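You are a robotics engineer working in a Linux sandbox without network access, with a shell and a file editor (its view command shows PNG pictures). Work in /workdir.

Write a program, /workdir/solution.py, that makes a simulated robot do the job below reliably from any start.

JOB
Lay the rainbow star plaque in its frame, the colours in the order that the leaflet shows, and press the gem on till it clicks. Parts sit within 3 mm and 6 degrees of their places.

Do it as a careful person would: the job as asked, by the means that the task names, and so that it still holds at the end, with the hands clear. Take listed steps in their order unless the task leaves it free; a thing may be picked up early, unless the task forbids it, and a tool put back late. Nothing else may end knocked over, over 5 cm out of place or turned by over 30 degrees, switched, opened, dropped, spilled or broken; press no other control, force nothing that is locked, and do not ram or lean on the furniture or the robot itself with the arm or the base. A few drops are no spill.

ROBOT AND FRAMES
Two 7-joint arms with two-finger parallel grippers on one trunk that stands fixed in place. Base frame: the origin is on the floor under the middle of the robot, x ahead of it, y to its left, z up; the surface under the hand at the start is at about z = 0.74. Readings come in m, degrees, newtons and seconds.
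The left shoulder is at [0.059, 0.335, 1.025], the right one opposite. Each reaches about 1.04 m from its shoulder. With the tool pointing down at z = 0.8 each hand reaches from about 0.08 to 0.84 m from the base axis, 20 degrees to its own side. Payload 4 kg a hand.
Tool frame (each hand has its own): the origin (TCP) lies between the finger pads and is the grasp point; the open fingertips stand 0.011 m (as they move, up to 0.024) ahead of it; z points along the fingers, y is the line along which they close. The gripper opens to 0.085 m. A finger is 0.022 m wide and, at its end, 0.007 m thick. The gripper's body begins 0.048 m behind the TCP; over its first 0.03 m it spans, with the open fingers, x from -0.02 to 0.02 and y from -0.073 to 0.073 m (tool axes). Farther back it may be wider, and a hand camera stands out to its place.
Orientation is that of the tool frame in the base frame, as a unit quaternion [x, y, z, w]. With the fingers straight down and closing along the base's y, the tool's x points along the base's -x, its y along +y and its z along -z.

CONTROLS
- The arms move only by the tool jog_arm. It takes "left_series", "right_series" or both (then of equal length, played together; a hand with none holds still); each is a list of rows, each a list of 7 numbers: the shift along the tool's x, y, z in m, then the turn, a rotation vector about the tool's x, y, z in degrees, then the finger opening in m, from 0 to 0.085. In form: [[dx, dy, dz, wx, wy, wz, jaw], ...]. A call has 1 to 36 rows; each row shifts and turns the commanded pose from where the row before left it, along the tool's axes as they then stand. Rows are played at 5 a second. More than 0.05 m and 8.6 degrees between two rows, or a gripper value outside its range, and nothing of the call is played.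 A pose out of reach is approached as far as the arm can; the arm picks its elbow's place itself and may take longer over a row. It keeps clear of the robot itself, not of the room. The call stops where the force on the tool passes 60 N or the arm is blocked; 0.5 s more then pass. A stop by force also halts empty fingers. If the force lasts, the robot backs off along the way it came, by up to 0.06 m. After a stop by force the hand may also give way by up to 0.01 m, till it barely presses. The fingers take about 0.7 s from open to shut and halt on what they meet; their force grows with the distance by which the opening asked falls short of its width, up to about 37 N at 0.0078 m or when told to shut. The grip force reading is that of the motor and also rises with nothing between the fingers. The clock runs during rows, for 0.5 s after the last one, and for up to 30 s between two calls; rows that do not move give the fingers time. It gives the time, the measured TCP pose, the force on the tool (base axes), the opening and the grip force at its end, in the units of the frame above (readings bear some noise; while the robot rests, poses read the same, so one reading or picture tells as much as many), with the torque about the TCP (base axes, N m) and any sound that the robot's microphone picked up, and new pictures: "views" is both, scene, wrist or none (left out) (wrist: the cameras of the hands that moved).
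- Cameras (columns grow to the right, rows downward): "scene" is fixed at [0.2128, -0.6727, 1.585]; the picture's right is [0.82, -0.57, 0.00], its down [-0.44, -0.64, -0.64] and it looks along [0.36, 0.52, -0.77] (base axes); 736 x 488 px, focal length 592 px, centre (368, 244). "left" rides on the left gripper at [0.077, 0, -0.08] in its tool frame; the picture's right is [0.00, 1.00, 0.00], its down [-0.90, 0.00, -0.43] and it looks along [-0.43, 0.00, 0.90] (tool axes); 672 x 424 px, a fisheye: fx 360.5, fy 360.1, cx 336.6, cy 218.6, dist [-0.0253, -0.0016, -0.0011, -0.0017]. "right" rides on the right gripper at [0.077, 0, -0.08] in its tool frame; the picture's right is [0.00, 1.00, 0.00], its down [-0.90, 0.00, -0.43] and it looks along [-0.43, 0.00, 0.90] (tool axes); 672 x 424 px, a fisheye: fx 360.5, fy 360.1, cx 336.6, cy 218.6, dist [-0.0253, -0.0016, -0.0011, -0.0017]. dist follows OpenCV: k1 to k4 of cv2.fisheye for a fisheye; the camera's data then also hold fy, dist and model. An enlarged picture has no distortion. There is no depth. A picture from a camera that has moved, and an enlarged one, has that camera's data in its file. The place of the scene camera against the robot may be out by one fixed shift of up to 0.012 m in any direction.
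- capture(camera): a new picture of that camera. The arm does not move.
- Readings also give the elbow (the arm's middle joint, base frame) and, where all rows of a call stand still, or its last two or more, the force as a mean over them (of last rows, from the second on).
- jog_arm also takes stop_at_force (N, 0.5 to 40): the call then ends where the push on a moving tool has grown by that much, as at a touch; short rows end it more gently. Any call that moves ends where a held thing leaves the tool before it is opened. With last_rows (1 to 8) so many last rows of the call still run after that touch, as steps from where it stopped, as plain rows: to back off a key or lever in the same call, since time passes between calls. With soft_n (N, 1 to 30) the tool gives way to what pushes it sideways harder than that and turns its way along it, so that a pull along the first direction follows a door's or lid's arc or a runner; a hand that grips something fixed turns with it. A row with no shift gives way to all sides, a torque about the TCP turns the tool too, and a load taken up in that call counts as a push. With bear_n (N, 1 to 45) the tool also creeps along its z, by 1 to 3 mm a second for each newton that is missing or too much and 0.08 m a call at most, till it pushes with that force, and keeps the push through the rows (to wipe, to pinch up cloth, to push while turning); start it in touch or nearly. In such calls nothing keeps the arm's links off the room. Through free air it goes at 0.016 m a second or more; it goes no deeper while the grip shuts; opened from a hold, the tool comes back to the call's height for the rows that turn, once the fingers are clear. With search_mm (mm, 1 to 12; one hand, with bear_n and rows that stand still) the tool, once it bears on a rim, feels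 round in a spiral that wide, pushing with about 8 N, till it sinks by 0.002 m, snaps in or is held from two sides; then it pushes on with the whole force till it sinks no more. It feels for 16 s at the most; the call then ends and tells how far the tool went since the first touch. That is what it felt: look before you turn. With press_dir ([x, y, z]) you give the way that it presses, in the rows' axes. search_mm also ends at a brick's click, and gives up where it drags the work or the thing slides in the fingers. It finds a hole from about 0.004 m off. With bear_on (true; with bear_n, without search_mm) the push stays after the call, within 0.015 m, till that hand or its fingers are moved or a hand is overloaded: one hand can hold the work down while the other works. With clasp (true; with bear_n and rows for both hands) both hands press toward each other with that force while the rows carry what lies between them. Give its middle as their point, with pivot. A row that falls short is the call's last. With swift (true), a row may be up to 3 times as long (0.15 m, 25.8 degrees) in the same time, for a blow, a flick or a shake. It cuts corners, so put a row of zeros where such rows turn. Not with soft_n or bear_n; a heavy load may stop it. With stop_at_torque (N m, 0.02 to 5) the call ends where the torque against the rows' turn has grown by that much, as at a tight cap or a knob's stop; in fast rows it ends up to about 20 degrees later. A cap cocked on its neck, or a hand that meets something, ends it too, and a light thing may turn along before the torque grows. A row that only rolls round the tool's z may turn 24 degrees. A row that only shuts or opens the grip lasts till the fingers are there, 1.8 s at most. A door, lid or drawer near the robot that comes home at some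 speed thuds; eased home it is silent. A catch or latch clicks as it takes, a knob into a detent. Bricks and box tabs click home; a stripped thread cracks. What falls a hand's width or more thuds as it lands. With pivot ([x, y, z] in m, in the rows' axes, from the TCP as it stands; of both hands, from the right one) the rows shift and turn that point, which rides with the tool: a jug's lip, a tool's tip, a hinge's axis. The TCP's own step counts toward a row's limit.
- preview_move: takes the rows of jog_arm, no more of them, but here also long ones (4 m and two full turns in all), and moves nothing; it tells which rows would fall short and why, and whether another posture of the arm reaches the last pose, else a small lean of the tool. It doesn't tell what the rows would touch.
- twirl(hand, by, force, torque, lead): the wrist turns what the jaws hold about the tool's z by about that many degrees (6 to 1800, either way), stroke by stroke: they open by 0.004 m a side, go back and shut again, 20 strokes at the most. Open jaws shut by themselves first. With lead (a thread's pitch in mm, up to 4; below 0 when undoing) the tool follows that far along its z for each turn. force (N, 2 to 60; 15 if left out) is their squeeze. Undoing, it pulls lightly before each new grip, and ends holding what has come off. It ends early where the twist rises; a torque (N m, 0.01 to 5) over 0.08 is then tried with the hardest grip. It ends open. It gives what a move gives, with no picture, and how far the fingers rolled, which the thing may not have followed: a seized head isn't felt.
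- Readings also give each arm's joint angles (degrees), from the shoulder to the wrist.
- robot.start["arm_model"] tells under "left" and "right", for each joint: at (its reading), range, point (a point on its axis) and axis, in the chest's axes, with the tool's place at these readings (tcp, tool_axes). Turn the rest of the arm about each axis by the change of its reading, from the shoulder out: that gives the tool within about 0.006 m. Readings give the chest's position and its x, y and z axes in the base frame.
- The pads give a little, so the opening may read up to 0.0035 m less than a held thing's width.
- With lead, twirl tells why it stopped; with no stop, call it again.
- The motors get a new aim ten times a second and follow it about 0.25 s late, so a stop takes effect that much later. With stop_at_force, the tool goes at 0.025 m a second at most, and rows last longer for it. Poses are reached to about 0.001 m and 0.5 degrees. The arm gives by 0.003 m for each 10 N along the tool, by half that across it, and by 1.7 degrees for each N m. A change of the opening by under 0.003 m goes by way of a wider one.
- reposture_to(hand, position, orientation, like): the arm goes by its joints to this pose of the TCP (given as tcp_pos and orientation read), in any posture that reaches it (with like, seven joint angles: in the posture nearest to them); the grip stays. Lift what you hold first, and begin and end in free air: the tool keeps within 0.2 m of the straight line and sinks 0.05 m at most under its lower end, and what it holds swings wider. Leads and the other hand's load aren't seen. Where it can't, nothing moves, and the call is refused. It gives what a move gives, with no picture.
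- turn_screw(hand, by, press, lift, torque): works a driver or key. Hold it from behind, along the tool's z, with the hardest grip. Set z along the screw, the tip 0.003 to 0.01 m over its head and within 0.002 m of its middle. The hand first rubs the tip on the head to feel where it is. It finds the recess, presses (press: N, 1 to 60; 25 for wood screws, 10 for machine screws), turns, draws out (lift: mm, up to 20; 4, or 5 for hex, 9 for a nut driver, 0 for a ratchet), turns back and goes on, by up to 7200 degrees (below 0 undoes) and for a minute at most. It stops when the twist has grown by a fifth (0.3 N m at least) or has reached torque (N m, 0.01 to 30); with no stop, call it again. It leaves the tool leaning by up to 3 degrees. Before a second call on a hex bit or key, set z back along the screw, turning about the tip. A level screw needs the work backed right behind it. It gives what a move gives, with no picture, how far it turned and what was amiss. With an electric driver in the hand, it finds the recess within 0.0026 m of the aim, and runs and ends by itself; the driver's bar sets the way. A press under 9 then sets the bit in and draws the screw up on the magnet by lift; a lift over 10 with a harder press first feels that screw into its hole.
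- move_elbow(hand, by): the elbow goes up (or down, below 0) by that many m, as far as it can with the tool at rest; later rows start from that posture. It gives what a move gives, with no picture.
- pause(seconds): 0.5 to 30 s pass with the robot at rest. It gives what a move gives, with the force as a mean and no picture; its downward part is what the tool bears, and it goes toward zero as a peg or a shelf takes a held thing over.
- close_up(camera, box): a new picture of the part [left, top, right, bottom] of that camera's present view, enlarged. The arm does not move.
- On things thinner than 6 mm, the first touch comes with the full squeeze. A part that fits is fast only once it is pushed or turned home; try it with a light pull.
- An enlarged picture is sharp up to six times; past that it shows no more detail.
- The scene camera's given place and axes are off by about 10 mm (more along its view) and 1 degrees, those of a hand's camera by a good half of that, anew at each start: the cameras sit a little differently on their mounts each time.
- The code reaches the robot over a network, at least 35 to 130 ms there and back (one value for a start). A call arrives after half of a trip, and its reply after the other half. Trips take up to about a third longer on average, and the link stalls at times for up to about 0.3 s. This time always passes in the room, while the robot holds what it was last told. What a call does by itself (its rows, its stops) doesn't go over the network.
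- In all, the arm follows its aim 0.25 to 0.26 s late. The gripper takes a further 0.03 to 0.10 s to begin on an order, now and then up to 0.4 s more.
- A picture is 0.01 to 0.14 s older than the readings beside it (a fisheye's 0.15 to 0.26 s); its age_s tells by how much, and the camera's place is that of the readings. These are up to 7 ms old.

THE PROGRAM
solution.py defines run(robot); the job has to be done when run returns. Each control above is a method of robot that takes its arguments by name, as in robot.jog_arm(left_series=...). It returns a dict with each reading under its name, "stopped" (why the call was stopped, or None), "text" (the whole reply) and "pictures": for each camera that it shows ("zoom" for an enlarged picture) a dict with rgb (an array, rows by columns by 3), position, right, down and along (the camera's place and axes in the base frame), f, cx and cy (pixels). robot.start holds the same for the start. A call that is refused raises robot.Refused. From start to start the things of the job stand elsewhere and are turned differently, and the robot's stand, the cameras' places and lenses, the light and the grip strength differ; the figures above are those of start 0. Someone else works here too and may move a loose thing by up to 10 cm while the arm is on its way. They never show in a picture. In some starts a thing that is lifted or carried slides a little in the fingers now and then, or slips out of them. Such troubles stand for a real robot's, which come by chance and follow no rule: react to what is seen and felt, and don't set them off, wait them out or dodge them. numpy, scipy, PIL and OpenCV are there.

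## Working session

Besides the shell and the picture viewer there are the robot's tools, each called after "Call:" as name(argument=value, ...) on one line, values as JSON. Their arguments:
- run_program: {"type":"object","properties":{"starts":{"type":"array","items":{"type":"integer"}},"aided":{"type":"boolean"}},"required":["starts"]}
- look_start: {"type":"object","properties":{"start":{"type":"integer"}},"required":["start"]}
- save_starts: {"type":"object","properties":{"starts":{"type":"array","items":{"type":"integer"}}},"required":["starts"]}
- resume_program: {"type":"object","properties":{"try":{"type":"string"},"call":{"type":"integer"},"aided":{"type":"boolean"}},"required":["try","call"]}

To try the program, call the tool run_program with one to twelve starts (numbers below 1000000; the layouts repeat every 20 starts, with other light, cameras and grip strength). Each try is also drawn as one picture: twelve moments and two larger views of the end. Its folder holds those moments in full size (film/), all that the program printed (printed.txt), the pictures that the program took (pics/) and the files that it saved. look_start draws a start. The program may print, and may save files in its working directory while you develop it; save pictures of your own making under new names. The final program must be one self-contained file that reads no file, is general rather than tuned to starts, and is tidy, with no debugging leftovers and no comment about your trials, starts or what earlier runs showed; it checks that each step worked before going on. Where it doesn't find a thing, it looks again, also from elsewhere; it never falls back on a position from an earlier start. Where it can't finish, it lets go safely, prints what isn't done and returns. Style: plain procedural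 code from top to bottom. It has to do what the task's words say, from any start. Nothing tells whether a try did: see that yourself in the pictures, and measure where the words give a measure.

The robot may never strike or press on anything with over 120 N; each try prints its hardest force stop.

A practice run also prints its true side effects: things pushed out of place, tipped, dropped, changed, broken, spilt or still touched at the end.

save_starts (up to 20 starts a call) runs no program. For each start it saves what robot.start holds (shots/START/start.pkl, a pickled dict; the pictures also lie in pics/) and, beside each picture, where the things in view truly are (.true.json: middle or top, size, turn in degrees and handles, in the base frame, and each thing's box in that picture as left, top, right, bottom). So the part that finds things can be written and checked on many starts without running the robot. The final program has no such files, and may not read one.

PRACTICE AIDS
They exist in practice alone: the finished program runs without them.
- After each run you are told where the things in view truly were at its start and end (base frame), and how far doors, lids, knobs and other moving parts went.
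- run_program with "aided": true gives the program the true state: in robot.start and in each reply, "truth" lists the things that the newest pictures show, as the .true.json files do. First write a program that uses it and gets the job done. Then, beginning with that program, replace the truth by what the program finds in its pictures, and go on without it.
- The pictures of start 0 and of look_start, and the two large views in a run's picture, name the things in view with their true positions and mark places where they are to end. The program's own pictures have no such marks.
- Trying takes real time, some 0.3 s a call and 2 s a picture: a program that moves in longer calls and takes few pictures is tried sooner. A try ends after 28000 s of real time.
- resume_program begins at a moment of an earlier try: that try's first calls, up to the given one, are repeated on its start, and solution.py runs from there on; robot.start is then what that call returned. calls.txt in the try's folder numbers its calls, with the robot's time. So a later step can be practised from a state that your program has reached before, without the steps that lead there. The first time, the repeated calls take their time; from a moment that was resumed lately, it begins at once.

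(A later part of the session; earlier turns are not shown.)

```bash
cd /workdir && cat src/b_vision.py
```

```text
# ---------------------------------------------------------------- pictures

def picture_axes(picture):
    axes = np.array([picture["right"], picture["down"], picture["along"]], float).T
    return Rotation.from_matrix(axes).as_matrix()


def make_arm(hand, start):
    picture = start["pictures"][hand]
    tool = Rotation.from_quat(start[hand + "_orientation"]).as_matrix()
    return SimpleNamespace(
        hand=hand, shoulder=np.array(start["chest position"]) + start["arm_model"][hand]["point"][1],
        camera_place=(np.array(picture["position"]) - start[hand + "_tcp_pos"]) @ tool,
        camera_axes=tool.T @ picture_axes(picture), lens=picture, mount=np.zeros(6), cast=np.ones(3),
        pose=None, aim=None, jaw=start[hand + "_gripper_width"], load=None, reading=start, view=None)


def make_view(arm, picture):
    """A picture with the pose of the tool that took it."""
    return SimpleNamespace(arm=arm, picture=picture, tcp=np.array(arm.reading[arm.hand + "_tcp_pos"]),
                           tool=picture_axes(picture) @ arm.camera_axes.T,
                           rgb=picture["rgb"].astype(np.float32) / 255)


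def camera_pose(view):
    arm = view.arm
    axes = view.tool @ arm.camera_axes
    return (view.tcp + view.tool @ arm.camera_place + axes @ arm.mount[:3],
            axes @ Rotation.from_rotvec(arm.mount[3:]).as_matrix())


def project(view, points):
    origin, axes = camera_pose(view)
    rays, lens = (points - origin) @ axes, view.picture
    if "dist" not in lens:
        return rays[..., :2] / np.maximum(rays[..., 2:], 1e-6) * lens["f"] + [lens["cx"], lens["cy"]]
    across = np.hypot(rays[..., 0], rays[..., 1]) + 1e-9
    angle = np.minimum(np.arctan2(across, rays[..., 2]), 1.3)
    bent = angle * np.polyval([*lens["dist"][::-1], 1.0], angle ** 2)
    return rays[..., :2] * (bent / across)[..., None] * [lens["f"], lens["fy"]] + [lens["cx"], lens["cy"]]


def cast_on(view, points, z):
    """Where the lines of sight through points meet the level z."""
    origin = camera_pose(view)[0]
    return (origin + (points - origin) * (z - origin[2]) / (points[..., 2:] - origin[2]))[..., :2]


def colours_at(view, points):
    """White-balanced colours at a grid of points; black where the picture doesn't show them."""
    pixels = project(view, points).astype(np.float32)
    return cv2.remap(view.rgb / view.arm.cast.astype(np.float32), pixels[..., 0], pixels[..., 1], cv2.INTER_LINEAR)


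def map_grid(step, z):
    x, y = (origin + step * np.arange(round(size / step)) for origin, size in zip(MAP_ORIGIN, MAP_SIZE))
    return np.stack(np.broadcast_arrays(x[:, None], y[None, :], z), -1)


def fill(layer, corners, step, value=1):
    """Paint the convex hull of corners into a layer whose first cell lies at zero."""
    hull = cv2.convexHull(np.round(corners[:, 1::-1] / step * 16).astype(np.int32))
    return cv2.fillConvexPoly(layer, hull, value, shift=4)


def disc(radius):
    return cv2.getStructuringElement(cv2.MORPH_ELLIPSE, (2 * radius + 1, 2 * radius + 1))


def balance_white(view):
    """Take the camera's colour cast from the table, which is grey and fills most of the view."""
    view.arm.cast = np.ones(3)
    colours = colours_at(view, map_grid(0.01, TABLE)[10:60, 40:100]).reshape(-1, 3)
    colours = colours[colours.min(1) > 0.2]
    view.arm.cast = np.median(colours / colours.mean(1, keepdims=True), 0)


def colour_masks(rgb):
    hue, saturation, value = cv2.split(cv2.cvtColor(rgb, cv2.COLOR_RGB2HSV))
    strong = (saturation > 0.27) & (value > 0.12)
    masks = {colour: strong & (abs(wrap(hue - middle)) < spread) for colour, (middle, spread) in HUES.items()}
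    masks["brown"] = (saturation > 0.22) & (abs(hue - 18) < 11)
    masks["pale"] = (saturation < 0.2) & (value > 0.25)
    masks["grey"] = (saturation < 0.1) & (value > 0.25)
    masks["dark"] = value < 0.25
    masks["strong"] = (saturation > 0.32) & (value > 0.12)
    return masks


def plan_view(view, z):
    """The picture redrawn as seen from straight above, with its colour masks."""
    rgb = colours_at(view, map_grid(PLAN_STEP, z))
    masks = colour_masks(rgb)
    light = cv2.GaussianBlur(rgb.min(2), (0, 0), 0.7)
    around = cv2.morphologyEx(light, cv2.MORPH_OPEN, disc(13))
    masks["white"] = masks["pale"] & (light > 1.14 * around) & (around > 0.15)
    return rgb, masks


# ---------------------------------------------------------------- fitting edges

def edge_samples(view, corners, spacing, top_only=False):
    """Weights that give points, and directions, along the visible edges of a convex body."""
    flat, ring = corners.reshape(-1, 3), corners.shape[1]
    loops = [np.arange(ring)]
    if not top_only:
        loops.append(cv2.convexHull(project(view, flat).astype(np.float32), returnPoints=False)[:, 0])
    pairs = {tuple(sorted(pair)) for loop in loops for pair in zip(loop, np.roll(loop, 1))}
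    unit, points, along = np.eye(len(flat)), [], []
    for a, b in sorted(pairs):
        count = max(1, int(np.linalg.norm(flat[a] - flat[b]) / spacing))
        for share in (np.arange(count) + 1) / (count + 1):
            points.append(unit[a] + share * (unit[b] - unit[a]))
            along.append(unit[b] - unit[a])
    return np.array(points), np.array(along)


def find_edges(view, corners, reach, top_only=False):
    """Search across each visible edge of a body, up to reach, for the sharpest change of colour."""
    flat = corners.reshape(-1, 3)
    weights, along = edge_samples(view, corners, np.ptp(flat[:, :2], axis=0).max() / 24, top_only)
    points = weights @ flat
    pixels = project(view, points)
    tangents = project(view, points + 0.01 * along @ flat) - pixels
    tangents /= np.linalg.norm(tangents, axis=1, keepdims=True)
    normals = tangents[:, ::-1] * [1, -1]
    scale = view.picture["f"] / np.linalg.norm(points.mean(0) - camera_pose(view)[0])
    blur = max(0.6, 0.0002 * scale)
    step, span = blur / 2, max(reach * scale, 1.5)
    offsets = np.arange(-span - 3 * blur, span + 3 * blur, step)
    grid = (pixels[:, None, None] + offsets[:, None, None] * normals[:, None, None]
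            + np.linspace(-2, 2, 5)[:, None] * blur * tangents[:, None, None])
    profile = np.stack([map_coordinates(view.rgb[..., c], [grid[..., 1], grid[..., 0]], order=1).mean(2)
                        for c in range(3)], -1)
    change = np.linalg.norm(gaussian_filter1d(profile, 2, axis=1, order=1), axis=2) * 5
    peak = (change[:, 1:-1] > change[:, :-2]) & (change[:, 1:-1] >= change[:, 2:]) & (abs(offsets[1:-1]) <= span)
    best = np.argmax(change[:, 1:-1] * peak * (1 - 0.5 * (offsets[1:-1] / span) ** 2).clip(0), 1) + 1
    before, top, after = (change[np.arange(len(best)), best + k] for k in (-1, 0, 1))
    shift = offsets[best] + step * 0.5 * (before - after) / np.minimum(before - 2 * top + after, -1e-9)
    size = np.array(view.rgb.shape[1::-1]) - 1
    seen = peak.any(1) & (top > 0.012) & ((grid > 0) & (grid < size)).all((1, 2, 3))
    return SimpleNamespace(view=view, weights=weights[seen], normals=normals[seen], scale=scale, sought=len(seen),
                           pixels=(pixels + shift[:, None] * normals)[seen])


def misfit(edges, corners):
    """How far, in millimetres, the found edge points lie off a body's edges."""
    pixels = project(edges.view, edges.weights @ corners.reshape(-1, 3))
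    return ((pixels - edges.pixels) * edges.normals).sum(1) / edges.scale * 1000


def fit_body(view, corners_at, guess, spread, reaches, top_only=False):
    """Adjust the numbers that place a body till its edges lie on the picture's.

    Returns them, with the share of the edges that were seen where they belong."""
    guess, spread = np.array(guess, float), np.array(spread, float)
    change = np.zeros(len(guess))
    for reach in reaches:
        edges = find_edges(view, corners_at(guess + change * spread), reach, top_only)
        if len(edges.pixels) < 8:
            return guess, 0.0
        blur = max(0.2, 250 * reach, 400 / edges.scale)

        def errors(trial):
            off = misfit(edges, corners_at(guess + trial * spread)) / blur
            return np.r_[np.sign(off) * np.sqrt(np.log1p(off ** 2)), trial]

        change = least_squares(errors, change, method="lm", max_nfev=25 * len(guess)).x
    found = guess + change * spread
    return found, float((abs(misfit(edges, corners_at(found))) < 2 * blur).sum() / edges.sought)


def fit_flat(view, kind, place, reaches, top_only=False):
    """Fit a thing that lies flat at a known height."""
    shape = shape_of(kind)
    found, share = fit_body(view, lambda v: placed(shape, np.array([v[0], v[1], place[2], v[2]])),
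                            np.delete(place, 2), [0.005, 0.005, 8], reaches, top_only)
    return np.insert(found, 2, place[2]), share


# ---------------------------------------------------------------- finding things

def find_frame(view):
    """The frame's place from its brown rim, or None."""
    brown = plan_view(view, RIM)[1]["brown"].astype(np.float32)
    best = (0, None)
    for angle in range(-30, 30, 5):
        bands = [fill(np.zeros((121, 121), np.float32), polygon(apothem, 6) @ turn("z", angle)[:2, :2].T + 0.12,
                      PLAN_STEP) for apothem in (0.058, 0.064, FRAME_INNER, FRAME_OUTER - 0.001, 0.090, 0.100)]
        inside, rim, outside = (outer - inner for inner, outer in zip(bands[::2], bands[1::2]))
        score = cv2.filter2D(brown, -1, rim / rim.sum() - outside / outside.sum() - 0.3 * inside / inside.sum(),
                             borderType=cv2.BORDER_CONSTANT)
        cell = np.unravel_index(score.argmax(), score.shape)
        if score[cell] > best[0]:
            best = (score[cell], np.r_[MAP_ORIGIN + np.array(cell) * PLAN_STEP, TABLE, angle])
    if best[0] < 0.5:
        return None
    place, share = fit_flat(view, "frame", best[1], (0.005, 0.003, 0.002))
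    return place if share > 0.3 else best[1]


def match_blob(view, kind, cells, z, level):
    """The place of a part lying at height z whose outline covers a blob best, and the overlap."""
    shape = shape_of(kind)[:1] if kind == "white" else shape_of(kind)
    shape = shape.reshape(-1, 3)
    middle = MAP_ORIGIN + cells.mean(0) * PLAN_STEP
    corner = cells.mean(0).astype(int) - 40
    blob = np.zeros((81, 81), np.uint8)
    blob[tuple((cells - corner).clip(0, 80).T)] = 1
    centre = cast_on(view, np.r_[middle, level], z + shape[:, 2].mean())
    best = (None, 0.0)
    for angle in [0] if kind == "pink" else range(0, 180, 6):
        place = np.r_[centre, z, angle]
        outline = cast_on(view, placed(shape, place), level) - MAP_ORIGIN - corner * PLAN_STEP
        drawn = fill(np.zeros_like(blob), outline, PLAN_STEP)
        overlap = (drawn & blob).sum() / (drawn | blob).sum()
        if overlap > best[1]:
            best = (place, overlap)
    return best


def find_parts(view, frame, leaflets):
    """The tiles and the gem that lie flat on the table, each with a score for how well it was seen."""
    level = TABLE + 0.011
    masks = plan_view(view, level)[1]
    origin = camera_pose(view)[0]
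    parts = []
    for kind in HEIGHT:
        mask = cv2.morphologyEx(masks[kind].astype(np.uint8), cv2.MORPH_CLOSE, disc(3 if kind == "pink" else 0))
        mask = cv2.morphologyEx(mask, cv2.MORPH_OPEN, disc(2))
        count, labels, stats, _ = cv2.connectedComponentsWithStats(mask)
        for label in range(1, count):
            if not (90 if kind == "pink" else 200) < stats[label, cv2.CC_STAT_AREA] < 1000:
                continue
            blob = (labels == label).astype(np.uint8)
            place, overlap = match_blob(view, kind, np.argwhere(blob), TABLE, level)
            around = cv2.dilate(blob, disc(7)) > cv2.dilate(blob, disc(3))
            if (overlap < 0.6 or masks["grey"][around].mean() < 0.3 or gap(place, frame) < FRAME_OUTER
                    or any(behind(leaflet, place) for leaflet in leaflets)):
                continue
            place, share = fit_flat(view, kind, place, (0.003, 0.002, 0.001))
            if overlap * share > 0.43:
                parts.append(SimpleNamespace(kind=kind, place=place,
                                             score=overlap * share / np.linalg.norm(place[:3] - origin)))
                parts[-1].q = (overlap, share)  #D
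    return parts


def find_leaflets(view, frame):
    """The foot edges of the leaflets that stand beyond the work, each as its right and left end."""
    rgb, masks = plan_view(view, TABLE + 0.004)
    light = cv2.blur(np.log(rgb[..., 0] + 0.02), (5, 1))
    beyond = np.maximum(np.roll(light, -2, 0), np.roll(light, -3, 0))
    before = np.max([np.roll(light, k, 0) for k in (2, 4, 6)], 0)
    table = ~masks["strong"] & (light > np.median(light[masks["grey"]]) - 0.5)
    edge = (beyond - before > 0.1) & np.roll(masks["pale"], -3, 0) & np.roll(table, 5, 0)
    edge = cv2.morphologyEx(edge.astype(np.uint8), cv2.MORPH_CLOSE, np.ones((1, 5), np.uint8))
    edge = cv2.morphologyEx(edge, cv2.MORPH_OPEN, np.ones((1, 15), np.uint8))
    count, labels, stats, _ = cv2.connectedComponentsWithStats(edge)
    leaflets = []
    for label in range(1, count):
        if stats[label, cv2.CC_STAT_WIDTH] * PLAN_STEP > 0.12:
            x, y = (MAP_ORIGIN + np.argwhere(labels == label) * PLAN_STEP).T
            line, ends = np.polyfit(y, x, 1), np.array([y.min(), y.max()])
            if abs(line[0]) < 0.3 and np.std(x - np.polyval(line, y)) < 0.005 and x.mean() > frame[0]:
                leaflets.append(np.c_[np.polyval(line, ends), ends, [TABLE, TABLE]])
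    return leaflets


def leaflet_axes(leaflet):
    """Unit vectors along a leaflet's foot and away from its reader, and its width."""
    width = gap(*leaflet)
    along = (leaflet[1] - leaflet[0]) / width
    return along, np.cross(along, [0, 0, 1.0]), width


def behind(leaflet, place):
    along, away, width = leaflet_axes(leaflet)
    offset = place[:3] - leaflet[0]
    return 0 < offset @ along < width and offset @ away > 0


def read_colours(view, leaflet):
    """The colours of the printed star, clockwise from its top, and how evenly they ring the gem."""
    along, away, width = leaflet_axes(leaflet)
    up = away * np.sin(np.radians(LEAFLET_LEAN)) + [0, 0, np.cos(np.radians(LEAFLET_LEAN))]
    rows, columns = np.meshgrid(np.arange(0, 0.14, 0.001), np.arange(0, width, 0.001), indexing="ij")
    masks = colour_masks(colours_at(view, leaflet[0] + rows[..., None] * up + columns[..., None] * along))
    upward, leftward = np.mgrid[-20:21, -20:21]
    ring = (abs(np.hypot(upward, leftward) - 15) < 4).astype(np.float32)
    shares = [cv2.filter2D(masks[c].astype(np.float32), -1, ring / ring.sum(), borderType=cv2.BORDER_CONSTANT)
              for c in RAINBOW]
    score = np.min(shares, 0) * 6
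    row, column = np.unravel_index(score.argmax(), score.shape)
    clock = {}
    for colour in RAINBOW:
        patch = np.pad(masks[colour], 20)[row:row + 41, column:column + 41] * ring
        clock[colour] = (bearing([(patch * upward).sum(), -(patch * leftward).sum()]) + 30) % 360
    return score[row, column], sorted(RAINBOW, key=clock.get)
```

```bash
cd /workdir && cat src/c_motion.py
```

```text
# ---------------------------------------------------------------- the hand and its room
# A pose is x, y, z of the TCP, the yaw of the hand and its tilt about the line the fingers close along.

def tool_axes(pose):
    return turn("z", pose[3]) @ turn("y", -pose[4]) @ np.diag([-1.0, 1.0, -1.0])


def raised(pose, height):
    return pose + [0, 0, height, 0, 0]


def swing_of(arm, pose):
    """How far the wrist is wound: the hand's yaw against the direction from the shoulder."""
    return SIDE[arm.hand] * (pose[3] - bearing(pose[:3] - arm.shoulder))


def with_swing(arm, position, swing, tilt):
    return np.r_[position, bearing(position - arm.shoulder) + SIDE[arm.hand] * swing, tilt]


def unwound(arm, pose):
    return with_swing(arm, pose[:3], swing_of(arm, pose) % 360, pose[4])


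def stretch(arm, pose):
    lean = np.radians(pose[4])
    wrist = pose[:3] - WRIST_TO_TCP * (heading(pose[3]) * np.sin(lean) - [0, 0, np.cos(lean)])
    return np.linalg.norm(wrist - arm.shoulder)


def reachable(arm, pose):
    return SWING[0] <= swing_of(arm, pose) <= SWING[1] and REACH[0] <= stretch(arm, pose) <= REACH[1]


def fingertip(opening):
    """How far the fingertips stand ahead of the TCP."""
    return np.interp(opening, [0, 0.026, 0.034, 0.045, 0.060, 0.085], [0.0237, 0.024, 0.0233, 0.0217, 0.0189, 0.011])


def hand_points(narrow, wide):
    """Points on the outside of the hand, in tool axes, for all openings from narrow to wide."""
    tip, points = fingertip(narrow), []
    for x, side in itertools.product(np.linspace(-0.011, 0.011, 9), (-1, 1)):
        points += [[x, side * y, tip] for y in np.linspace(narrow / 2, wide / 2 + 0.007, 4)]
        points += [[x, side * narrow / 2, tip - 0.012], [x, side * (wide / 2 + 0.015), tip - 0.015]]
        points += [[1.7 * x, side * (wide / 2 + 0.031), z] for z in (-0.02, -0.05, -0.075)]
    for angle in range(0, 360, 15):
        points += [heading(angle) * 0.047 + [0, 0, z] for z in np.arange(-0.06, -0.31, -0.03)]
    for angle, rise in itertools.product(range(0, 360, 30), range(-60, 90, 30)):
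        points.append(turn("z", angle) @ turn("y", rise) @ [0.032, 0, 0] + [0.085, 0, -0.095])
    return np.array(points)


def clearance(heights, points, pose):
    """How far the lowest of the hand's points stays above what stands under it."""
    world = points @ tool_axes(pose).T + pose[:3]
    cells = np.round((world[:, :2] - MAP_ORIGIN) / MAP_STEP).astype(int).clip(0, np.array(heights.shape) - 1)
    return (world[:, 2] - heights[cells[:, 0], cells[:, 1]]).min()


def stamp(heights, outline, top, margin):
    """Raise the height map over a convex outline and a margin round it."""
    grown = (outline[:, None, :2] + polygon(margin, 8)).reshape(-1, 2) - MAP_ORIGIN
    low = np.floor(grown.min(0) / MAP_STEP).astype(int).clip(0)
    high = np.ceil(grown.max(0) / MAP_STEP).astype(int).clip(0) + 1
    patch = heights[low[0]:high[0], low[1]:high[1]]
    if patch.size:
        covered = fill(np.zeros(patch.shape, np.uint8), grown - low * MAP_STEP, MAP_STEP) > 0
        patch[covered] = np.maximum(patch[covered], top)


def height_map(job, without=None):
    """The heights of all that is known to stand on the table, but for one part."""
    heights = job.scenery.copy()
    for part in job.parts:
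        if part is not without:
            stamp(heights, placed(shape_of(part.kind)[-1], part.place), part.place[2] + HEIGHT[part.kind], 0.003)
    stamp(heights, placed(shape_of("frame")[0], job.frame), RIM, 0.001)
    stamp(heights, job.frame[None], PIN_TOP, 0.004)
    for slot in job.slots:
        if slot.actual is not None and slot is not without:
            place = within(job.frame, slot.actual)
            stamp(heights, placed(shape_of(slot.kind)[-1], place), place[2] + HEIGHT[slot.kind], 0.001)
    return heights


# ---------------------------------------------------------------- moving

def measured(arm):
    reading = arm.reading
    return (np.array(reading[arm.hand + "_tcp_pos"]),
            Rotation.from_quat(reading[arm.hand + "_orientation"]).as_matrix())


def opening(arm):
    return arm.reading[arm.hand + "_gripper_width"]


def leg(arm, start, end, pace=0.04):
    """Poses, one for each row, that ease the hand from start to end."""
    ends = np.array([np.r_[pose[:3], swing_of(arm, pose), pose[4]] for pose in (start, end)])
    change = ends[1] - ends[0]
    length = max(np.linalg.norm(change[:3]) / pace, (np.hypot(*change[3:]) + abs(end[3] - start[3] - SIDE[arm.hand] * change[3])) / 7.5)
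    count = int(np.ceil(length)) + (3 if pace > 0.01 and length > 0.2 else 1)
    steps = np.minimum(np.minimum(np.arange(count) + 1.5, np.arange(count)[::-1] + 0.4), 2.5) if pace > 0.01 else np.ones(count)
    return [with_swing(arm, row[:3], row[3], row[4]) for row in ends[0] + np.outer(np.cumsum(steps) / steps.sum(), change)]


def resume_from_reading(arm):
    position, axes = measured(arm)
    arm.aim = (position, axes)
    yaw = arm.pose[3] + wrap(bearing(axes[:, 1]) - 90 - arm.pose[3])
    arm.pose = np.r_[position, yaw, np.degrees(np.arctan2(-axes[2, 0], -axes[2, 2]))]


def play(job, arm, poses, jaw=None, look=False, **options):
    """Send the hand through poses. Returns why it was stopped, or None; a picture goes to arm.view."""
    arm.jaw = arm.jaw if jaw is None else jaw
    for first in range(0, len(poses), 36):
        batch, rows = poses[first:first + 36], []
        position, axes = arm.aim
        for pose in batch:
            step = Rotation.from_matrix(axes.T @ tool_axes(pose)).as_rotvec(degrees=True)
            rows.append([float(v) for v in (*(pose[:3] - position) @ axes, *step, arm.jaw)])
            position, axes = pose[:3], tool_axes(pose)
        views = "wrist" if look and first + 36 >= len(poses) else "none"
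        arm.reading = job.robot.jog_arm(**{arm.hand + "_series": rows}, views=views, **options)
        arm.view = make_view(arm, arm.reading["pictures"][arm.hand]) if views == "wrist" else None
        reached, turned = measured(arm)
        drift = Rotation.from_matrix(turned @ axes.T).as_rotvec()
        log_move(job, arm, batch[-1], reached - position, drift, options)  #D
        if arm.reading["stopped"] or "out of reach" in arm.reading["text"]:
            arm.pose = min(batch, key=lambda pose: np.linalg.norm(pose[:3] - reached) + 0.1 * np.linalg.norm(tool_axes(pose) - turned))
            if "row's line" in (arm.reading["stopped"] or ""):
                arm.pose = np.r_[arm.pose[:2], reached[2], arm.pose[3:]]
                arm.aim = (arm.pose[:3], tool_axes(arm.pose))
            else:
                resume_from_reading(arm)
            return arm.reading["stopped"] or "out of reach"
        arm.pose = batch[-1]
        trust = 0.0 if options or first + 36 < len(poses) else 0.1
        arm.aim = (position + trust * (reached - position), Rotation.from_rotvec(trust * drift).as_matrix() @ axes)
    return None


def move(job, arm, *goals, jaw=None, look=False, pace=0.04):
    poses = [arm.pose]
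    for goal in goals:
        poses += leg(arm, poses[-1], goal, pace)
    trouble = play(job, arm, poses[1:] + poses[-1:] * (2 if look else 1), jaw, look)
    if trouble:
        raise Mishap(f"the {arm.hand} hand didn't get there: {trouble}")


def set_jaw(job, arm, jaw):
    play(job, arm, [arm.pose] * 2, jaw)


def lower(job, arm, z, force=3.0, pace=0.0015):
    """Go straight down till the TCP is at z or the hand touches. Returns the height reached."""
    play(job, arm, leg(arm, arm.pose, np.r_[arm.pose[:2], z, arm.pose[3:]], pace), stop_at_force=force)
    return measured(arm)[0][2]


def travel(job, arm, goal, jaw=None, look=False):
    """Go to a pose through free air, drawing back to turn the hand if there is no room on the way."""
    if job.busy is not arm and job.busy is not None:
        park(job)
    job.busy = arm
    heights = height_map(job)
    points = hand_points(arm.jaw, arm.jaw) if jaw is None else hand_points(min(jaw, arm.jaw), max(jaw, arm.jaw))
    if arm.load:
        points = np.r_[points, held_corners(arm.load, np.zeros(6)).reshape(-1, 3)]
    routes = [[goal]]
    for radius, rise in ((0.56, 0.0), (0.46, 0.0), (0.46, 0.15)):
        route = []
        for pose in (arm.pose, goal):
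            out = (pose[:3] - arm.shoulder) * [1, 1, 0]
            spot = pose[:3] - out * max(0.0, 1 - radius / np.linalg.norm(out)) + [0, 0, rise]
            route.append(with_swing(arm, spot, swing_of(arm, pose), pose[4] if arm.load else 0.0))
        routes.append(route + [goal])

    def room(route):
        poses = [pose for start, end in zip([arm.pose] + route, route) for pose in leg(arm, start, end)]
        return min(0.002, *(min(clearance(heights, points, pose), REACH[1] + 0.008 - stretch(arm, pose)) for pose in poses))

    route = next((route for route in routes if room(route) >= 0.002), None) or max(routes, key=room)
    note("travel", arm.hand, len(route), round(room(route), 4))  #D
    move(job, arm, *route, jaw=jaw, look=look)


def rest_pose(arm):
    return with_swing(arm, np.array([0.38, 0.38 * SIDE[arm.hand], 1.05]), 20, 0)


def park(job):
    if job.busy:
        travel(job, job.busy, rest_pose(job.busy))
        job.busy = None


def straighten(job, arm):
    """Bring an arm to rest with its elbow out and its wrist unwound."""
    pose = rest_pose(arm)
    arm.reading = job.robot.reposture_to(hand=arm.hand, position=pose[:3].tolist(), like=POSTURE,
                                         orientation=Rotation.from_matrix(tool_axes(pose)).as_quat().tolist())
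    arm.pose, arm.aim = pose, (pose[:3], tool_axes(pose))
    note("straighten", arm.reading["text"])  #D
```

```bash
cd /workdir && cat src/d_job.py; cat src/z_dev.py; cat dev/views.py
```

```text
# ---------------------------------------------------------------- surveying

def survey_pose(arm, x, y, tilt):
    pose = np.array([x, y * SIDE[arm.hand], 1.11, 0.0, tilt])
    return with_swing(arm, pose[:3], max(swing_of(arm, pose), 5.0), tilt)


def survey(job, spots):
    views = []
    for arm, spot in itertools.product(job.arms, spots):
        travel(job, arm, survey_pose(arm, *spot), jaw=0.0, look=True)
        views.append(arm.view)
    return views


def locate_frame(job, views):
    """Take the frame's place from the views, keeping count of which of its sides is which."""
    for view in views:
        place = find_frame(view)
        if place is not None and not any(behind(leaflet, place) for leaflet in job.leaflets):
            job.frame = np.r_[place[:3], job.frame[3] + wrap(place[3] - job.frame[3], 60)]
            return True
    return False


def seek_frame(job):
    for spot in SURVEY_SPOTS[::-1] + SEARCH_SPOTS:
        for arm in sorted(job.arms, key=lambda arm: arm is not job.busy):
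            travel(job, arm, survey_pose(arm, *spot), jaw=0.0, look=True)
            if locate_frame(job, [arm.view]):
                return
    raise Mishap("the frame is nowhere to be seen")


def note_parts(job, found):
    """Let newly seen parts replace what was known of them; the best sighting of each counts."""
    for part in sorted(found, key=lambda part: part.score):
        job.parts = [old for old in job.parts
                     if gap(old.place, part.place) > 0.022 and (old.kind != part.kind or old.kind == "white")] + [part]


def map_scenery(job, views):
    """Note the leaflets, the parts, the bare table and whatever else stands about."""
    job.leaflets = [leaflet for view in views for leaflet in find_leaflets(view, job.frame)]
    job.parts = []
    note_parts(job, [part for view in views for part in find_parts(view, job.frame, job.leaflets)])
    masks = [plan_view(view, TABLE + 0.008)[1] for view in views]
    clutter = np.all([mask["strong"] | mask["dark"] for mask in masks], 0).astype(np.uint8)
    bare = np.any([mask["grey"] for mask in masks], 0).astype(np.uint8)
    for kind, place in [("frame", job.frame)] + [(part.kind, part.place) for part in job.parts]:
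        outline = (placed(shape_of(kind)[-1], place)[:, None, :2] + polygon(0.02, 8)).reshape(-1, 2) - MAP_ORIGIN
        fill(clutter, outline, PLAN_STEP, 0)
        fill(bare, outline, PLAN_STEP, 1)
    clutter = cv2.dilate(cv2.morphologyEx(clutter, cv2.MORPH_OPEN, disc(2)), disc(2))
    grid = map_grid(MAP_STEP, TABLE)
    job.bare = cv2.resize(bare, grid.shape[1::-1], interpolation=cv2.INTER_NEAREST)
    job.scenery = TABLE + 0.03 * cv2.resize(clutter, grid.shape[1::-1], interpolation=cv2.INTER_NEAREST).astype(np.float32)
    for leaflet in job.leaflets:
        along, away, width = leaflet_axes(leaflet)
        across, depth = (grid - leaflet[0]) @ along, (grid - leaflet[0]) @ away + 0.006
        rise = np.clip(depth / np.tan(np.radians(LEAFLET_LEAN)), 0, LEAFLET_HEIGHT)
        under = (abs(across - width / 2) < width / 2 + 0.008) & (depth < LEAFLET_DEPTH)
        job.scenery = np.maximum(job.scenery, TABLE + rise * under).astype(np.float32)


def lay_out_slots(job, views):
    """Read the leaflet and list the places to fill, in the order of its steps."""
    readings = [read_colours(view, leaflet) for view in views for leaflet in find_leaflets(view, job.frame)]
    evenness, colours = max(readings, default=(0, None))
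    if evenness < 0.65:
        return False
    corners = [("white", WHITE_RADIUS, FLOOR, 30 - 60 * k, 90) for k in range(6)]
    star = [(colour, STAR_RADIUS, FLOOR, -60 * k, 0) for k, colour in enumerate(colours)]
    job.slots = [SimpleNamespace(kind=kind, angle=angle, actual=None,
                                 place=np.r_[heading(angle)[:2] * radius, z - TABLE, angle + twist])
                 for kind, radius, z, angle, twist in corners + star + [("pink", 0, FLOOR + HEIGHT["red"], 0, 0)]]
    note("colours", evenness, colours)  #D
    return True


def viewpoint(job, arm, target, swing, tilt, distance=0.21):
    """A free pose from which the hand camera looks at the target, as near that swing and tilt as may be."""
    heights, points = height_map(job), hand_points(0.085, 0.085)
    inward = -heading(bearing(target - arm.shoulder))
    choices = itertools.product((0, 0.025, 0.05, 0.075), range(-24, 25, 6))
    for back, lean in sorted(choices, key=lambda choice: choice[0] / 0.003 + abs(choice[1] - tilt)):
        pose = with_swing(arm, target, swing, lean)
        pose[:3] += back * inward - tool_axes(pose) @ (arm.camera_place + distance * arm.camera_axes[:, 2])
        if reachable(arm, pose) and clearance(heights, points, pose) > 0.02:
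            return pose
    return None


def calibrate(job, arm):
    """Find how the hand camera really sits, from views of the frame all round."""
    views, places = [], []
    for swing, tilt in ((20, 22), (40, 0), (100, 0), (180, -12), (250, 0)):
        pose = viewpoint(job, arm, job.frame[:3] + [0, 0, RIM - TABLE], swing, tilt)
        if pose is not None:
            travel(job, arm, pose, jaw=0.085, look=True)
            place = find_frame(arm.view)
            if place is None or gap(place, job.frame) > 0.035:
                return False
            views.append(arm.view)
            places.append(place)
    if len(views) < 3:
        return False
    shape = shape_of("frame")
    edges = [find_edges(view, placed(shape, place), 0.003) for view, place in zip(views, places)]

    def errors(numbers):
        arm.mount = numbers[3:] / 1000
        job.frame = np.array([numbers[0] / 1000, numbers[1] / 1000, TABLE, numbers[2]])
        return np.concatenate([misfit(seen, placed(shape, job.frame)) for seen in edges] + [numbers[3:] / 30])

    last = job.frame[3]
    numbers = np.r_[places[0][:2] * 1000, last + wrap(places[0][3] - last, 60), arm.mount * 1000]
    edges = [find_edges(view, placed(shape, np.r_[place[:3], numbers[2] + wrap(place[3] - numbers[2], 60)]), 0.003)
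             for view, place in zip(views, places)]
    for reach in (0.002, 0.001, 0.001):
        numbers = least_squares(errors, numbers, loss="cauchy", f_scale=400 * reach).x
        errors(numbers)
        edges = [find_edges(view, placed(shape, job.frame), reach) for view in views]
    shares = [(abs(misfit(seen, placed(shape, job.frame))) < 0.5).sum() / seen.sought for seen in edges]
    note("calibrate", arm.hand, numbers, np.array(shares), [np.round((fit_flat(v, "frame", job.frame, (.001, .001))[0] - job.frame)[[0, 1, 3]] * [1000, 1000, 1], 2).tolist() for v in views])  #D
    return min(shares) > 0.4


# ---------------------------------------------------------------- planning a grasp

def grip_pose(arm, grip, place, flip):
    """The pose in which the hand holds, with this grip, a part that is at this place."""
    pose = np.array([0, 0, 0, place[3] + grip.angle + flip, grip.tilt], float)
    tip = place[:3] + heading(pose[3]) * grip.shift + [0, 0, grip.height]
    pose[:3] = tip - fingertip(grip.width) * tool_axes(pose)[:, 2]
    return unwound(arm, pose)


def list_grips(kind, any_way):
    """Ways to hold a part. Only those on a tile's flat sides are exact enough for the frame."""
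    axes = [(angle, GEM_WIDTH) for angle in range(0, 180, 30)] if kind == "pink" else [(30, TILE_WIDTH), (-30, TILE_WIDTH)]
    if any_way and kind != "pink":
        axes += [(90, 2 * TILE[0, 0]), (0, 2 * TILE[2, 1])]
    tilts = range(-42, 43, 6) if any_way else range(-24, 25, 4)
    for (angle, width), tilt in itertools.product(axes, tilts):
        sag = 0.011 * np.sin(np.radians(abs(tilt)))
        flat = width == TILE_WIDTH
        lowest = 0.0018 if kind == "pink" or any_way else HEIGHT[kind] - 0.0078 - sag / 3
        for shift in (0, -0.002, 0.002, -0.004, 0.004) if flat and not any_way else (0,):
            yield SimpleNamespace(angle=angle, width=width, tilt=tilt, height=lowest + sag,
                                  shift=shift + np.sign(tilt) * sag * flat,
                                  cost=(abs(tilt) / 12) ** 1.5 + abs(shift) / 0.008 + (0 if flat or kind == "pink" else 1.5))


def strain(arm, pose):
    return max(0.0, stretch(arm, pose) - REACH[1] + 0.025) / 0.02


def plan_move(job, part, slot):
    """The cheapest arm and grip that take a part into its slot, or just off the table if slot is None."""
    heights, plans = height_map(job, without=part), []
    goal = within(job.frame, slot.place) if slot else None
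    clouds = {}
    for arm, grip in itertools.product(job.arms, list_grips(part.kind, slot is None)):
        if grip.width not in clouds:
            clouds[grip.width] = [hand_points(grip.width, grip.width + more) for more in (PICK_GAP + 0.004, LET_GO_GAP)]
        picks = [grip_pose(arm, grip, part.place, flip) for flip in (0, 180)]
        picks = [pose for pose in picks if reachable(arm, pose) and reachable(arm, raised(pose, HOVER))
                 and clearance(heights, clouds[grip.width][0], pose) > 0.001]
        for pick, flip in itertools.product(picks, (0, 180) if slot else (0,)):
            cost = (grip.cost + strain(arm, pick) + (arm is not job.busy) * 0.4
                    + abs(swing_of(arm, pick) - swing_of(arm, arm.pose)) / 400
                    + 2 * sum(arm is other and abs(pick[3] - yaw) < 20 for other, yaw in job.balked))
            if slot:
                put = grip_pose(arm, grip, goal, flip)
                drop = max(0.0, 0.0012 - clearance(heights, clouds[grip.width][1], put))
                if not (reachable(arm, put) and reachable(arm, raised(put, HOVER)) and drop <= MOST_DROP.get(part.kind, 0.0105)):
                    continue
                cost += (strain(arm, put) + max(0.0, drop - 0.002) / 0.005 + abs(swing_of(arm, put) - swing_of(arm, pick)) / 400
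                         + 2 * sum(arm is other and abs(put[3] - yaw) < 20 for other, yaw in job.balked))
            plans.append(SimpleNamespace(arm=arm, grip=grip, pick=pick, put=put if slot else None, cost=cost))
    return min(plans, key=lambda plan: plan.cost, default=None)


# ---------------------------------------------------------------- handling

def held_corners(load, slip):
    """Corners of the held part in tool axes, after a slip: a shift and a turn in degrees about its middle."""
    shape = shape_of(load.kind)
    middle = np.array([0, 0, HEIGHT[load.kind] / 2])
    axes = Rotation.from_rotvec(slip[3:], degrees=True).as_matrix() @ load.axes
    return (shape - middle) @ axes.T + load.axes @ middle + load.position + slip[:3]


def pose_for(arm, place, yaw):
    """The pose, near this yaw, that sets the held part flat at a place."""
    up, long = arm.load.axes[:, 2], arm.load.axes[:, 0]
    tilt = np.degrees(np.arctan2(-up[0], -up[2]))
    twist = bearing(tool_axes([0, 0, 0, 0, tilt]) @ long)
    pose = np.array([0, 0, 0, yaw + wrap(place[3] - twist - yaw, 30 if arm.load.kind == "pink" else 180), tilt])
    pose[:3] = place[:3] - tool_axes(pose) @ arm.load.position
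    return pose


def check_load(arm):
    if abs(opening(arm) - arm.load.width) > 0.004:
        arm.load = None
        raise Mishap("the part left the fingers")


def choose_part(job, kind):
    """A loose part of this kind; the table is searched if none is known."""
    for spots in [[]] + [[spot] for spot in SURVEY_SPOTS + SEARCH_SPOTS]:
        for view in survey(job, spots):
            note_parts(job, find_parts(view, job.frame, job.leaflets))
        known = [part for part in job.parts if part.kind == kind]
        if known:
            return min(known, key=lambda part: gap(part.place, job.frame) - 0.01 * part.score)
    raise Mishap(f"no {kind} part is to be seen")


def pick_up(job, part, slot):
    """Look at a part from close by, grip it and lift it. Returns the plan that was used."""
    plan = None
    for _ in range(4):
        seen_from = plan
        plan = plan_move(job, part, slot) or plan_move(job, part, None)
        if plan is None:
            job.parts.remove(part)
            raise Mishap(f"the {part.kind} part is out of reach")
        arm, grip = plan.arm, plan.grip
        note("plan", part.kind, part.place, arm.hand, vars(grip), plan.pick, plan.put, round(plan.cost, 2))  #D
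        if seen_from and seen_from.arm is arm and gap(plan.pick, arm.pose) < 0.03 and abs(plan.pick[3] - arm.pose[3]) < 25:
            break
        travel(job, arm, raised(plan.pick, HOVER), jaw=min(0.085, grip.width + PICK_GAP), look=True)
        found = find_parts(arm.view, job.frame, job.leaflets)
        job.parts = [other for other in job.parts if other is not part]
        note_parts(job, found)
        same = [other for other in found if other.kind == part.kind and gap(other.place, part.place) < 0.13]
        if not same:
            raise Mishap(f"the {part.kind} part isn't where it was")
        part = min(same, key=lambda other: gap(other.place, part.place))
        note("seen", part.kind, part.place, part.q)  #D
    else:
        raise Mishap(f"the {part.kind} part doesn't stay put")
    above = part.place[2] + HEIGHT[part.kind] + 0.006 - (part.place[2] + grip.height - 0.011 * np.sin(np.radians(abs(grip.tilt))))
    move(job, arm, raised(plan.pick, 0.04), raised(plan.pick, above), jaw=min(0.085, grip.width + PICK_GAP))
    if lower(job, arm, plan.pick[2], pace=0.002) > plan.pick[2] + 0.003:
        raise Mishap("the fingers landed on something")
    set_jaw(job, arm, 0.0)
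    job.parts = [other for other in job.parts if other is not part]
    tcp, axes = measured(arm)
    squared = turn("z", bearing(axes[:, 1]) - 90 - grip.angle)
    arm.load = SimpleNamespace(kind=part.kind, width=grip.width, position=(part.place[:3] - tcp) @ axes * [1, 0, 1],
                               axes=tool_axes([0, 0, 0, grip.angle, np.degrees(np.arctan2(-axes[2, 0], -axes[2, 2]))]).T)
    note("gripped", opening(arm), arm.reading[arm.hand + "_gripper_force"], arm.load.position * 1000, ((part.place[:3] - tcp) @ axes)[1] * 1000)  #D
    if abs(opening(arm) - grip.width) > 0.002:
        arm.load = None
        raise Mishap("the fingers didn't close on the part")
    move(job, arm, raised(plan.pick, CARRY - part.place[2]))
    check_load(arm)
    return plan


def let_go(job, arm, look=True):
    set_jaw(job, arm, min(0.085, opening(arm) + LET_GO_GAP))
    arm.load = None
    move(job, arm, raised(arm.pose, 0.02))
    move(job, arm, raised(arm.pose, HOVER - 0.02), jaw=0.085, look=look)


def put_aside(job, arm):
    """Set the held part down on bare table where both hands can reach it."""
    heights, points = height_map(job), hand_points(arm.load.width, 0.085)
    free = cv2.distanceTransform(((heights < TABLE + 0.001) & (job.bare > 0)).astype(np.uint8), cv2.DIST_L2, 3) * MAP_STEP
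    spots = map_grid(0.01, TABLE).reshape(-1, 3)
    costs = np.hypot(spots[:, 0] - 0.5, spots[:, 1] - job.frame[1] / 2) + 10 * np.maximum(0, 0.06 - free[::10, ::10].ravel())
    for spot, extra in itertools.product(spots[np.argsort(costs)[:150]], (0, 40, -40, 90, -90)):
        level = pose_for(arm, np.r_[spot, 0], 0)
        yaw = with_swing(arm, spot, np.clip(swing_of(arm, arm.pose) + extra, 15, 325), 0)[3]
        place = np.r_[spot, yaw - level[3]]
        pose = pose_for(arm, place, yaw)
        if reachable(arm, pose) and clearance(heights, points, raised(pose, 0.003)) > 0:
            break
    else:
        raise Mishap("there is no room to set the part down")
    kind = arm.load.kind
    travel(job, arm, raised(pose, CARRY - TABLE))
    check_load(arm)
    move(job, arm, raised(pose, 0.018))
    lower(job, arm, pose[2] - 0.004)
    let_go(job, arm)
    note_parts(job, [SimpleNamespace(kind=kind, place=place, score=0)])
    note_parts(job, find_parts(arm.view, job.frame, job.leaflets))


def track_frame(job, view):
    """Bring the frame's place up to date from a near view. False if it isn't in the picture."""
    place, share = fit_flat(view, "frame", job.frame, (0.004, 0.002, 0.001, 0.001))
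    note("frame", (place - job.frame)[[0, 1, 3]] * [1000, 1000, 1], round(share, 2))  #D
    if share < 0.3:
        return locate_frame(job, [view])
    job.frame = place
    return True


def measure_load(arm):
    """Correct where the held part is thought to sit in the fingers, from the newest picture."""
    view, load = arm.view, arm.load

    def corners(slip):
        return held_corners(load, slip) @ view.tool.T + view.tcp

    slip, share = fit_body(view, corners, np.zeros(6), [0.001, 0.0002, 0.0001, 0.1, 0.2, 0.2], (0.0015, 0.001, 0.0006))
    free, share2 = fit_body(view, corners, np.zeros(6), [0.003, 0.0005, 0.003, 0.2, 5, 0.5], (0.003, 0.0015, 0.001, 0.0006))  #D
    note("load", slip * [1000, 1000, 1000, 1, 1, 1], round(share, 2), "free", free * [1000, 1000, 1000, 1, 1, 1], round(share2, 2))  #D
    if share > 0.4:
        load.position = load.position + slip[:3] * [1, 0, 0]


def outward(slot, distance):
    return slot.place + np.r_[heading(slot.angle) * distance, 0]


def insert_tile(job, arm, slot, yaw):
    """Lower the held tile into its slot, shove it toward the rim to leave room for the rest, and let go."""
    white = slot.kind == "white"
    entry = outward(slot, -0.004 if white else 0.0004)
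    points = hand_points(arm.load.width, arm.load.width + LET_GO_GAP)
    for attempt in range(6):
        travel(job, arm, raised(pose_for(arm, within(job.frame, entry), yaw), CARRY - FLOOR), look=True)
        check_load(arm)
        before = job.frame
        if not track_frame(job, arm.view):
            raise Mishap("the frame isn't where it was")
        if gap(before, job.frame) > 0.01:
            continue
        measure_load(arm)
        pose = pose_for(arm, within(job.frame, entry), yaw)
        drop = max(0.0018, 0.0012 - clearance(height_map(job), points, pose))
        if not reachable(arm, pose) and stretch(arm, pose) > REACH[1] + 0.008 or drop > MOST_DROP.get(slot.kind, 0.0105) + 0.002:
            raise Mishap("this grip no longer suits the slot")
        move(job, arm, raised(pose, 0.018 if white else 0.031), pace=0.008)
        reached = lower(job, arm, pose[2] + drop)
        note("lowered", slot.kind, attempt, round(drop * 1000, 1), round((reached - pose[2]) * 1000, 1), (measured(arm)[0] - pose[:3]) * 1000)  #D
        check_load(arm)
        if reached < pose[2] + drop + 0.0015:
            break
        move(job, arm, raised(pose, CARRY - FLOOR))
    else:
        raise Mishap(f"the {slot.kind} tile doesn't go in")
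    if white:
        along = [heading(slot.angle + side) for side in (60, -60)]
        shoves = [slot.place[:3] + 0.002 * along[0] - 0.002 * along[1], slot.place[:3] + 0.002 * along[0] + 0.002 * along[1]]
    else:
        shoves = [outward(slot, 0.0014)[:3]]
    move(job, arm, *[raised(pose_for(arm, within(job.frame, np.r_[spot, slot.place[3]]), yaw), drop) for spot in shoves], pace=0.001)
    let_go(job, arm)
    return drop


def inspect(job, arm, slot):
    """Measure where a tile lies in the frame, from the newest picture."""
    place, share = fit_flat(arm.view, slot.kind, within(job.frame, outward(slot, 0.0008)), (0.002, 0.001, 0.0006), top_only=True)
    off = relative(job.frame, place) - slot.place
    note("inspect", slot.kind, slot.angle, off[:2] @ turn("z", slot.angle)[:2, :2] * 1000, round(off[3], 2), round(share, 2))  #D
    return relative(job.frame, place), share


def press_gem(job, arm, slot, yaw):
    travel(job, arm, raised(pose_for(arm, within(job.frame, slot.place), yaw), CARRY - FLOOR - HEIGHT["red"]), look=True)
    check_load(arm)
    track_frame(job, arm.view)
    measure_load(arm)
    pose = pose_for(arm, within(job.frame, slot.place), yaw)
    move(job, arm, raised(pose, 0.012), pace=0.008)
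    reached = lower(job, arm, pose[2] - 0.001, pace=0.001)
    note("gem", (measured(arm)[0] - pose[:3]) * 1000, arm.reading["text"])  #D
    for force in (10, 20, 30, 40):
        play(job, arm, [arm.pose] * 8, bear_n=force, press_dir=(-tool_axes(arm.pose)[2]).tolist())
        resume_from_reading(arm)
        note("gem", force, (measured(arm)[0] - pose[:3]) * 1000, arm.reading["text"])  #D
        if "click" in arm.reading["text"]:
            break
    let_go(job, arm)


def fill_slot(job, slot):
    part = choose_part(job, slot.kind)
    plan = pick_up(job, part, slot)
    arm = plan.arm
    if plan.put is None:
        put_aside(job, arm)
    elif slot.kind == "pink":
        press_gem(job, arm, slot, plan.put[3])
        slot.actual = slot.place
    else:
        insert_tile(job, arm, slot, plan.put[3])
        track_frame(job, arm.view)
        slot.actual, share = inspect(job, arm, slot)
        for other in job.slots:  #D
            if other.actual is not None and other is not slot:  #D
                inspect(job, arm, other)  #D


def recover(job):
    arm = job.busy
    if arm.load:
        move(job, arm, raised(arm.pose, max(0, CARRY + 0.03 - arm.pose[2])))
        put_aside(job, arm)
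    else:
        set_jaw(job, arm, min(0.085, opening(arm) + LET_GO_GAP))
        move(job, arm, raised(arm.pose, max(0, TABLE + 0.13 - arm.pose[2])))


def run(robot):
    job = SimpleNamespace(robot=robot, arms=[make_arm(hand, robot.start) for hand in SIDE], busy=None,
                          frame=np.array([0, 0, TABLE, 0.0]), parts=[], slots=[], leaflets=[], balked=[],
                          scenery=map_grid(MAP_STEP, TABLE)[..., 2].astype(np.float32))
    for arm in job.arms:
        straighten(job, arm)
    views = survey(job, SURVEY_SPOTS)
    for view in views[::2]:
        balance_white(view)
    if not locate_frame(job, views[::-1]):
        seek_frame(job)
    map_scenery(job, views)
    for arm in job.arms[::-1]:
        calibrate(job, arm)
    map_scenery(job, views)
    lay_out_slots(job, views)
    dump(job)  #D
    for slot in job.slots:
        for _ in range(6):
            try:
                fill_slot(job, slot)
            except Mishap as mishap:
                print(mishap)
                note("MISHAP", mishap)  #D
                recover(job)
            if slot.actual is not None:
                break
        else:
            break
    park(job)


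import pickle, time, os
np.set_printoptions(suppress=True, linewidth=250, precision=3)
_D = SimpleNamespace(n=0, t=0, calls=0)
def note(*a):
    with open("log.txt", "a") as f:
        print(f"[{_D.calls} {_D.t:.0f}]", *a, file=f)
def log_move(job, arm, pose, err, drift, options):
    r = arm.reading
    _D.t = r["t"]; _D.calls += 1
    extra = [(k, v) for k, v in r.items() if k.startswith("sound") or "heard" in k]
    lines = [l for l in r["text"].split("\n") if not l.startswith(("t:", "left_", "right_", "chest", "left joints", "right joints"))]
    tag = ""
    if arm.view is not None:
        _D.n += 1; tag = f"VIEW{_D.n}"
        v = arm.view
        with open(f"v{_D.n:03d}.pkl", "wb") as f:
            pickle.dump(dict(hand=arm.hand, picture=v.picture, tcp=v.tcp, tool=v.tool, mount=arm.mount, cast=arm.cast, frame=job.frame,
                             load=None if not arm.load else dict(vars(arm.load)), truth=r.get("truth"), camera_place=arm.camera_place, camera_axes=arm.camera_axes,
                             slots=[dict(vars(s)) for s in job.slots], leaflets=job.leaflets), f)
    note("  mv", arm.hand[0], pose, np.round(err * 1000, 1), np.round(np.degrees(drift), 1), "w", r[arm.hand + "_gripper_width"], "F", r[arm.hand + "_force"], "j7", r[arm.hand + "_joint angles"][6], "ez", r[arm.hand + "_elbow"][2], options or "", tag, "|".join(lines)[:260])
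def dump(job):
    note("leaflets", [l[:, :2].round(3).ravel().tolist() for l in job.leaflets])
    for p in job.parts: note("part", p.kind, p.place, np.array(p.q))
    h = height_map(job)
    cv2.imwrite("heights.png", (np.sqrt((h - TABLE).clip(0) / 0.27) * 225 + 30 * job.bare)[::-1, ::-1].astype(np.uint8))
import sys,pickle,numpy as np,cv2
d=sys.argv[1]; ims=[]
for n in sys.argv[2:]:
    v=pickle.load(open(f'{d}/v{int(n):03d}.pkl','rb')); im=v['picture']['rgb'].copy(); cv2.putText(im,n,(5,20),0,.7,(255,0,0),2); ims.append(im)
c=3 if len(ims)>4 else 2
while len(ims)%c: ims.append(ims[0]*0)
cv2.imwrite('/workdir/pics/m.png',np.vstack([np.hstack(ims[i:i+c]) for i in range(0,len(ims),c)])[...,::-1])
```

```bash
cd /workdir && ls runs | tail -5; python3 dev/views.py runs/008_start0 25 61 64 70; cat dev/data.py; ls shots | head -30
```

```text
007_start34
007_start35
007_start38
007_start39
008_start0
import pickle,glob,json,numpy as np
def survey_sets():
    for s in (21,25,27,28,29,32,34,35,38,39):
        D,T=pickle.load(open(f'runs/007_start{s}/data.pkl','rb'))
        yield s,[(n,)+D[n] for n in ('leftA','rightA','leftB','rightB')],T
def start_sets():
    for s in range(20):
        st=pickle.load(open(f'shots/{s}/start.pkl','rb'));T={}
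        for f in glob.glob(f'shots/{s}/pics/*.true.json'):
            j=json.load(open(f)); j=j if isinstance(j,list) else j.get('things',j)
            for t in j: T[(t['name'],tuple(t['centre']))]=t
        yield s,[(h,h,st,st['pictures'][h]) for h in ('left','right')],list(T.values())
0
1
10
11
12
13
14
15
16
17
18
19
2
3
4
5
6
7
8
9
```

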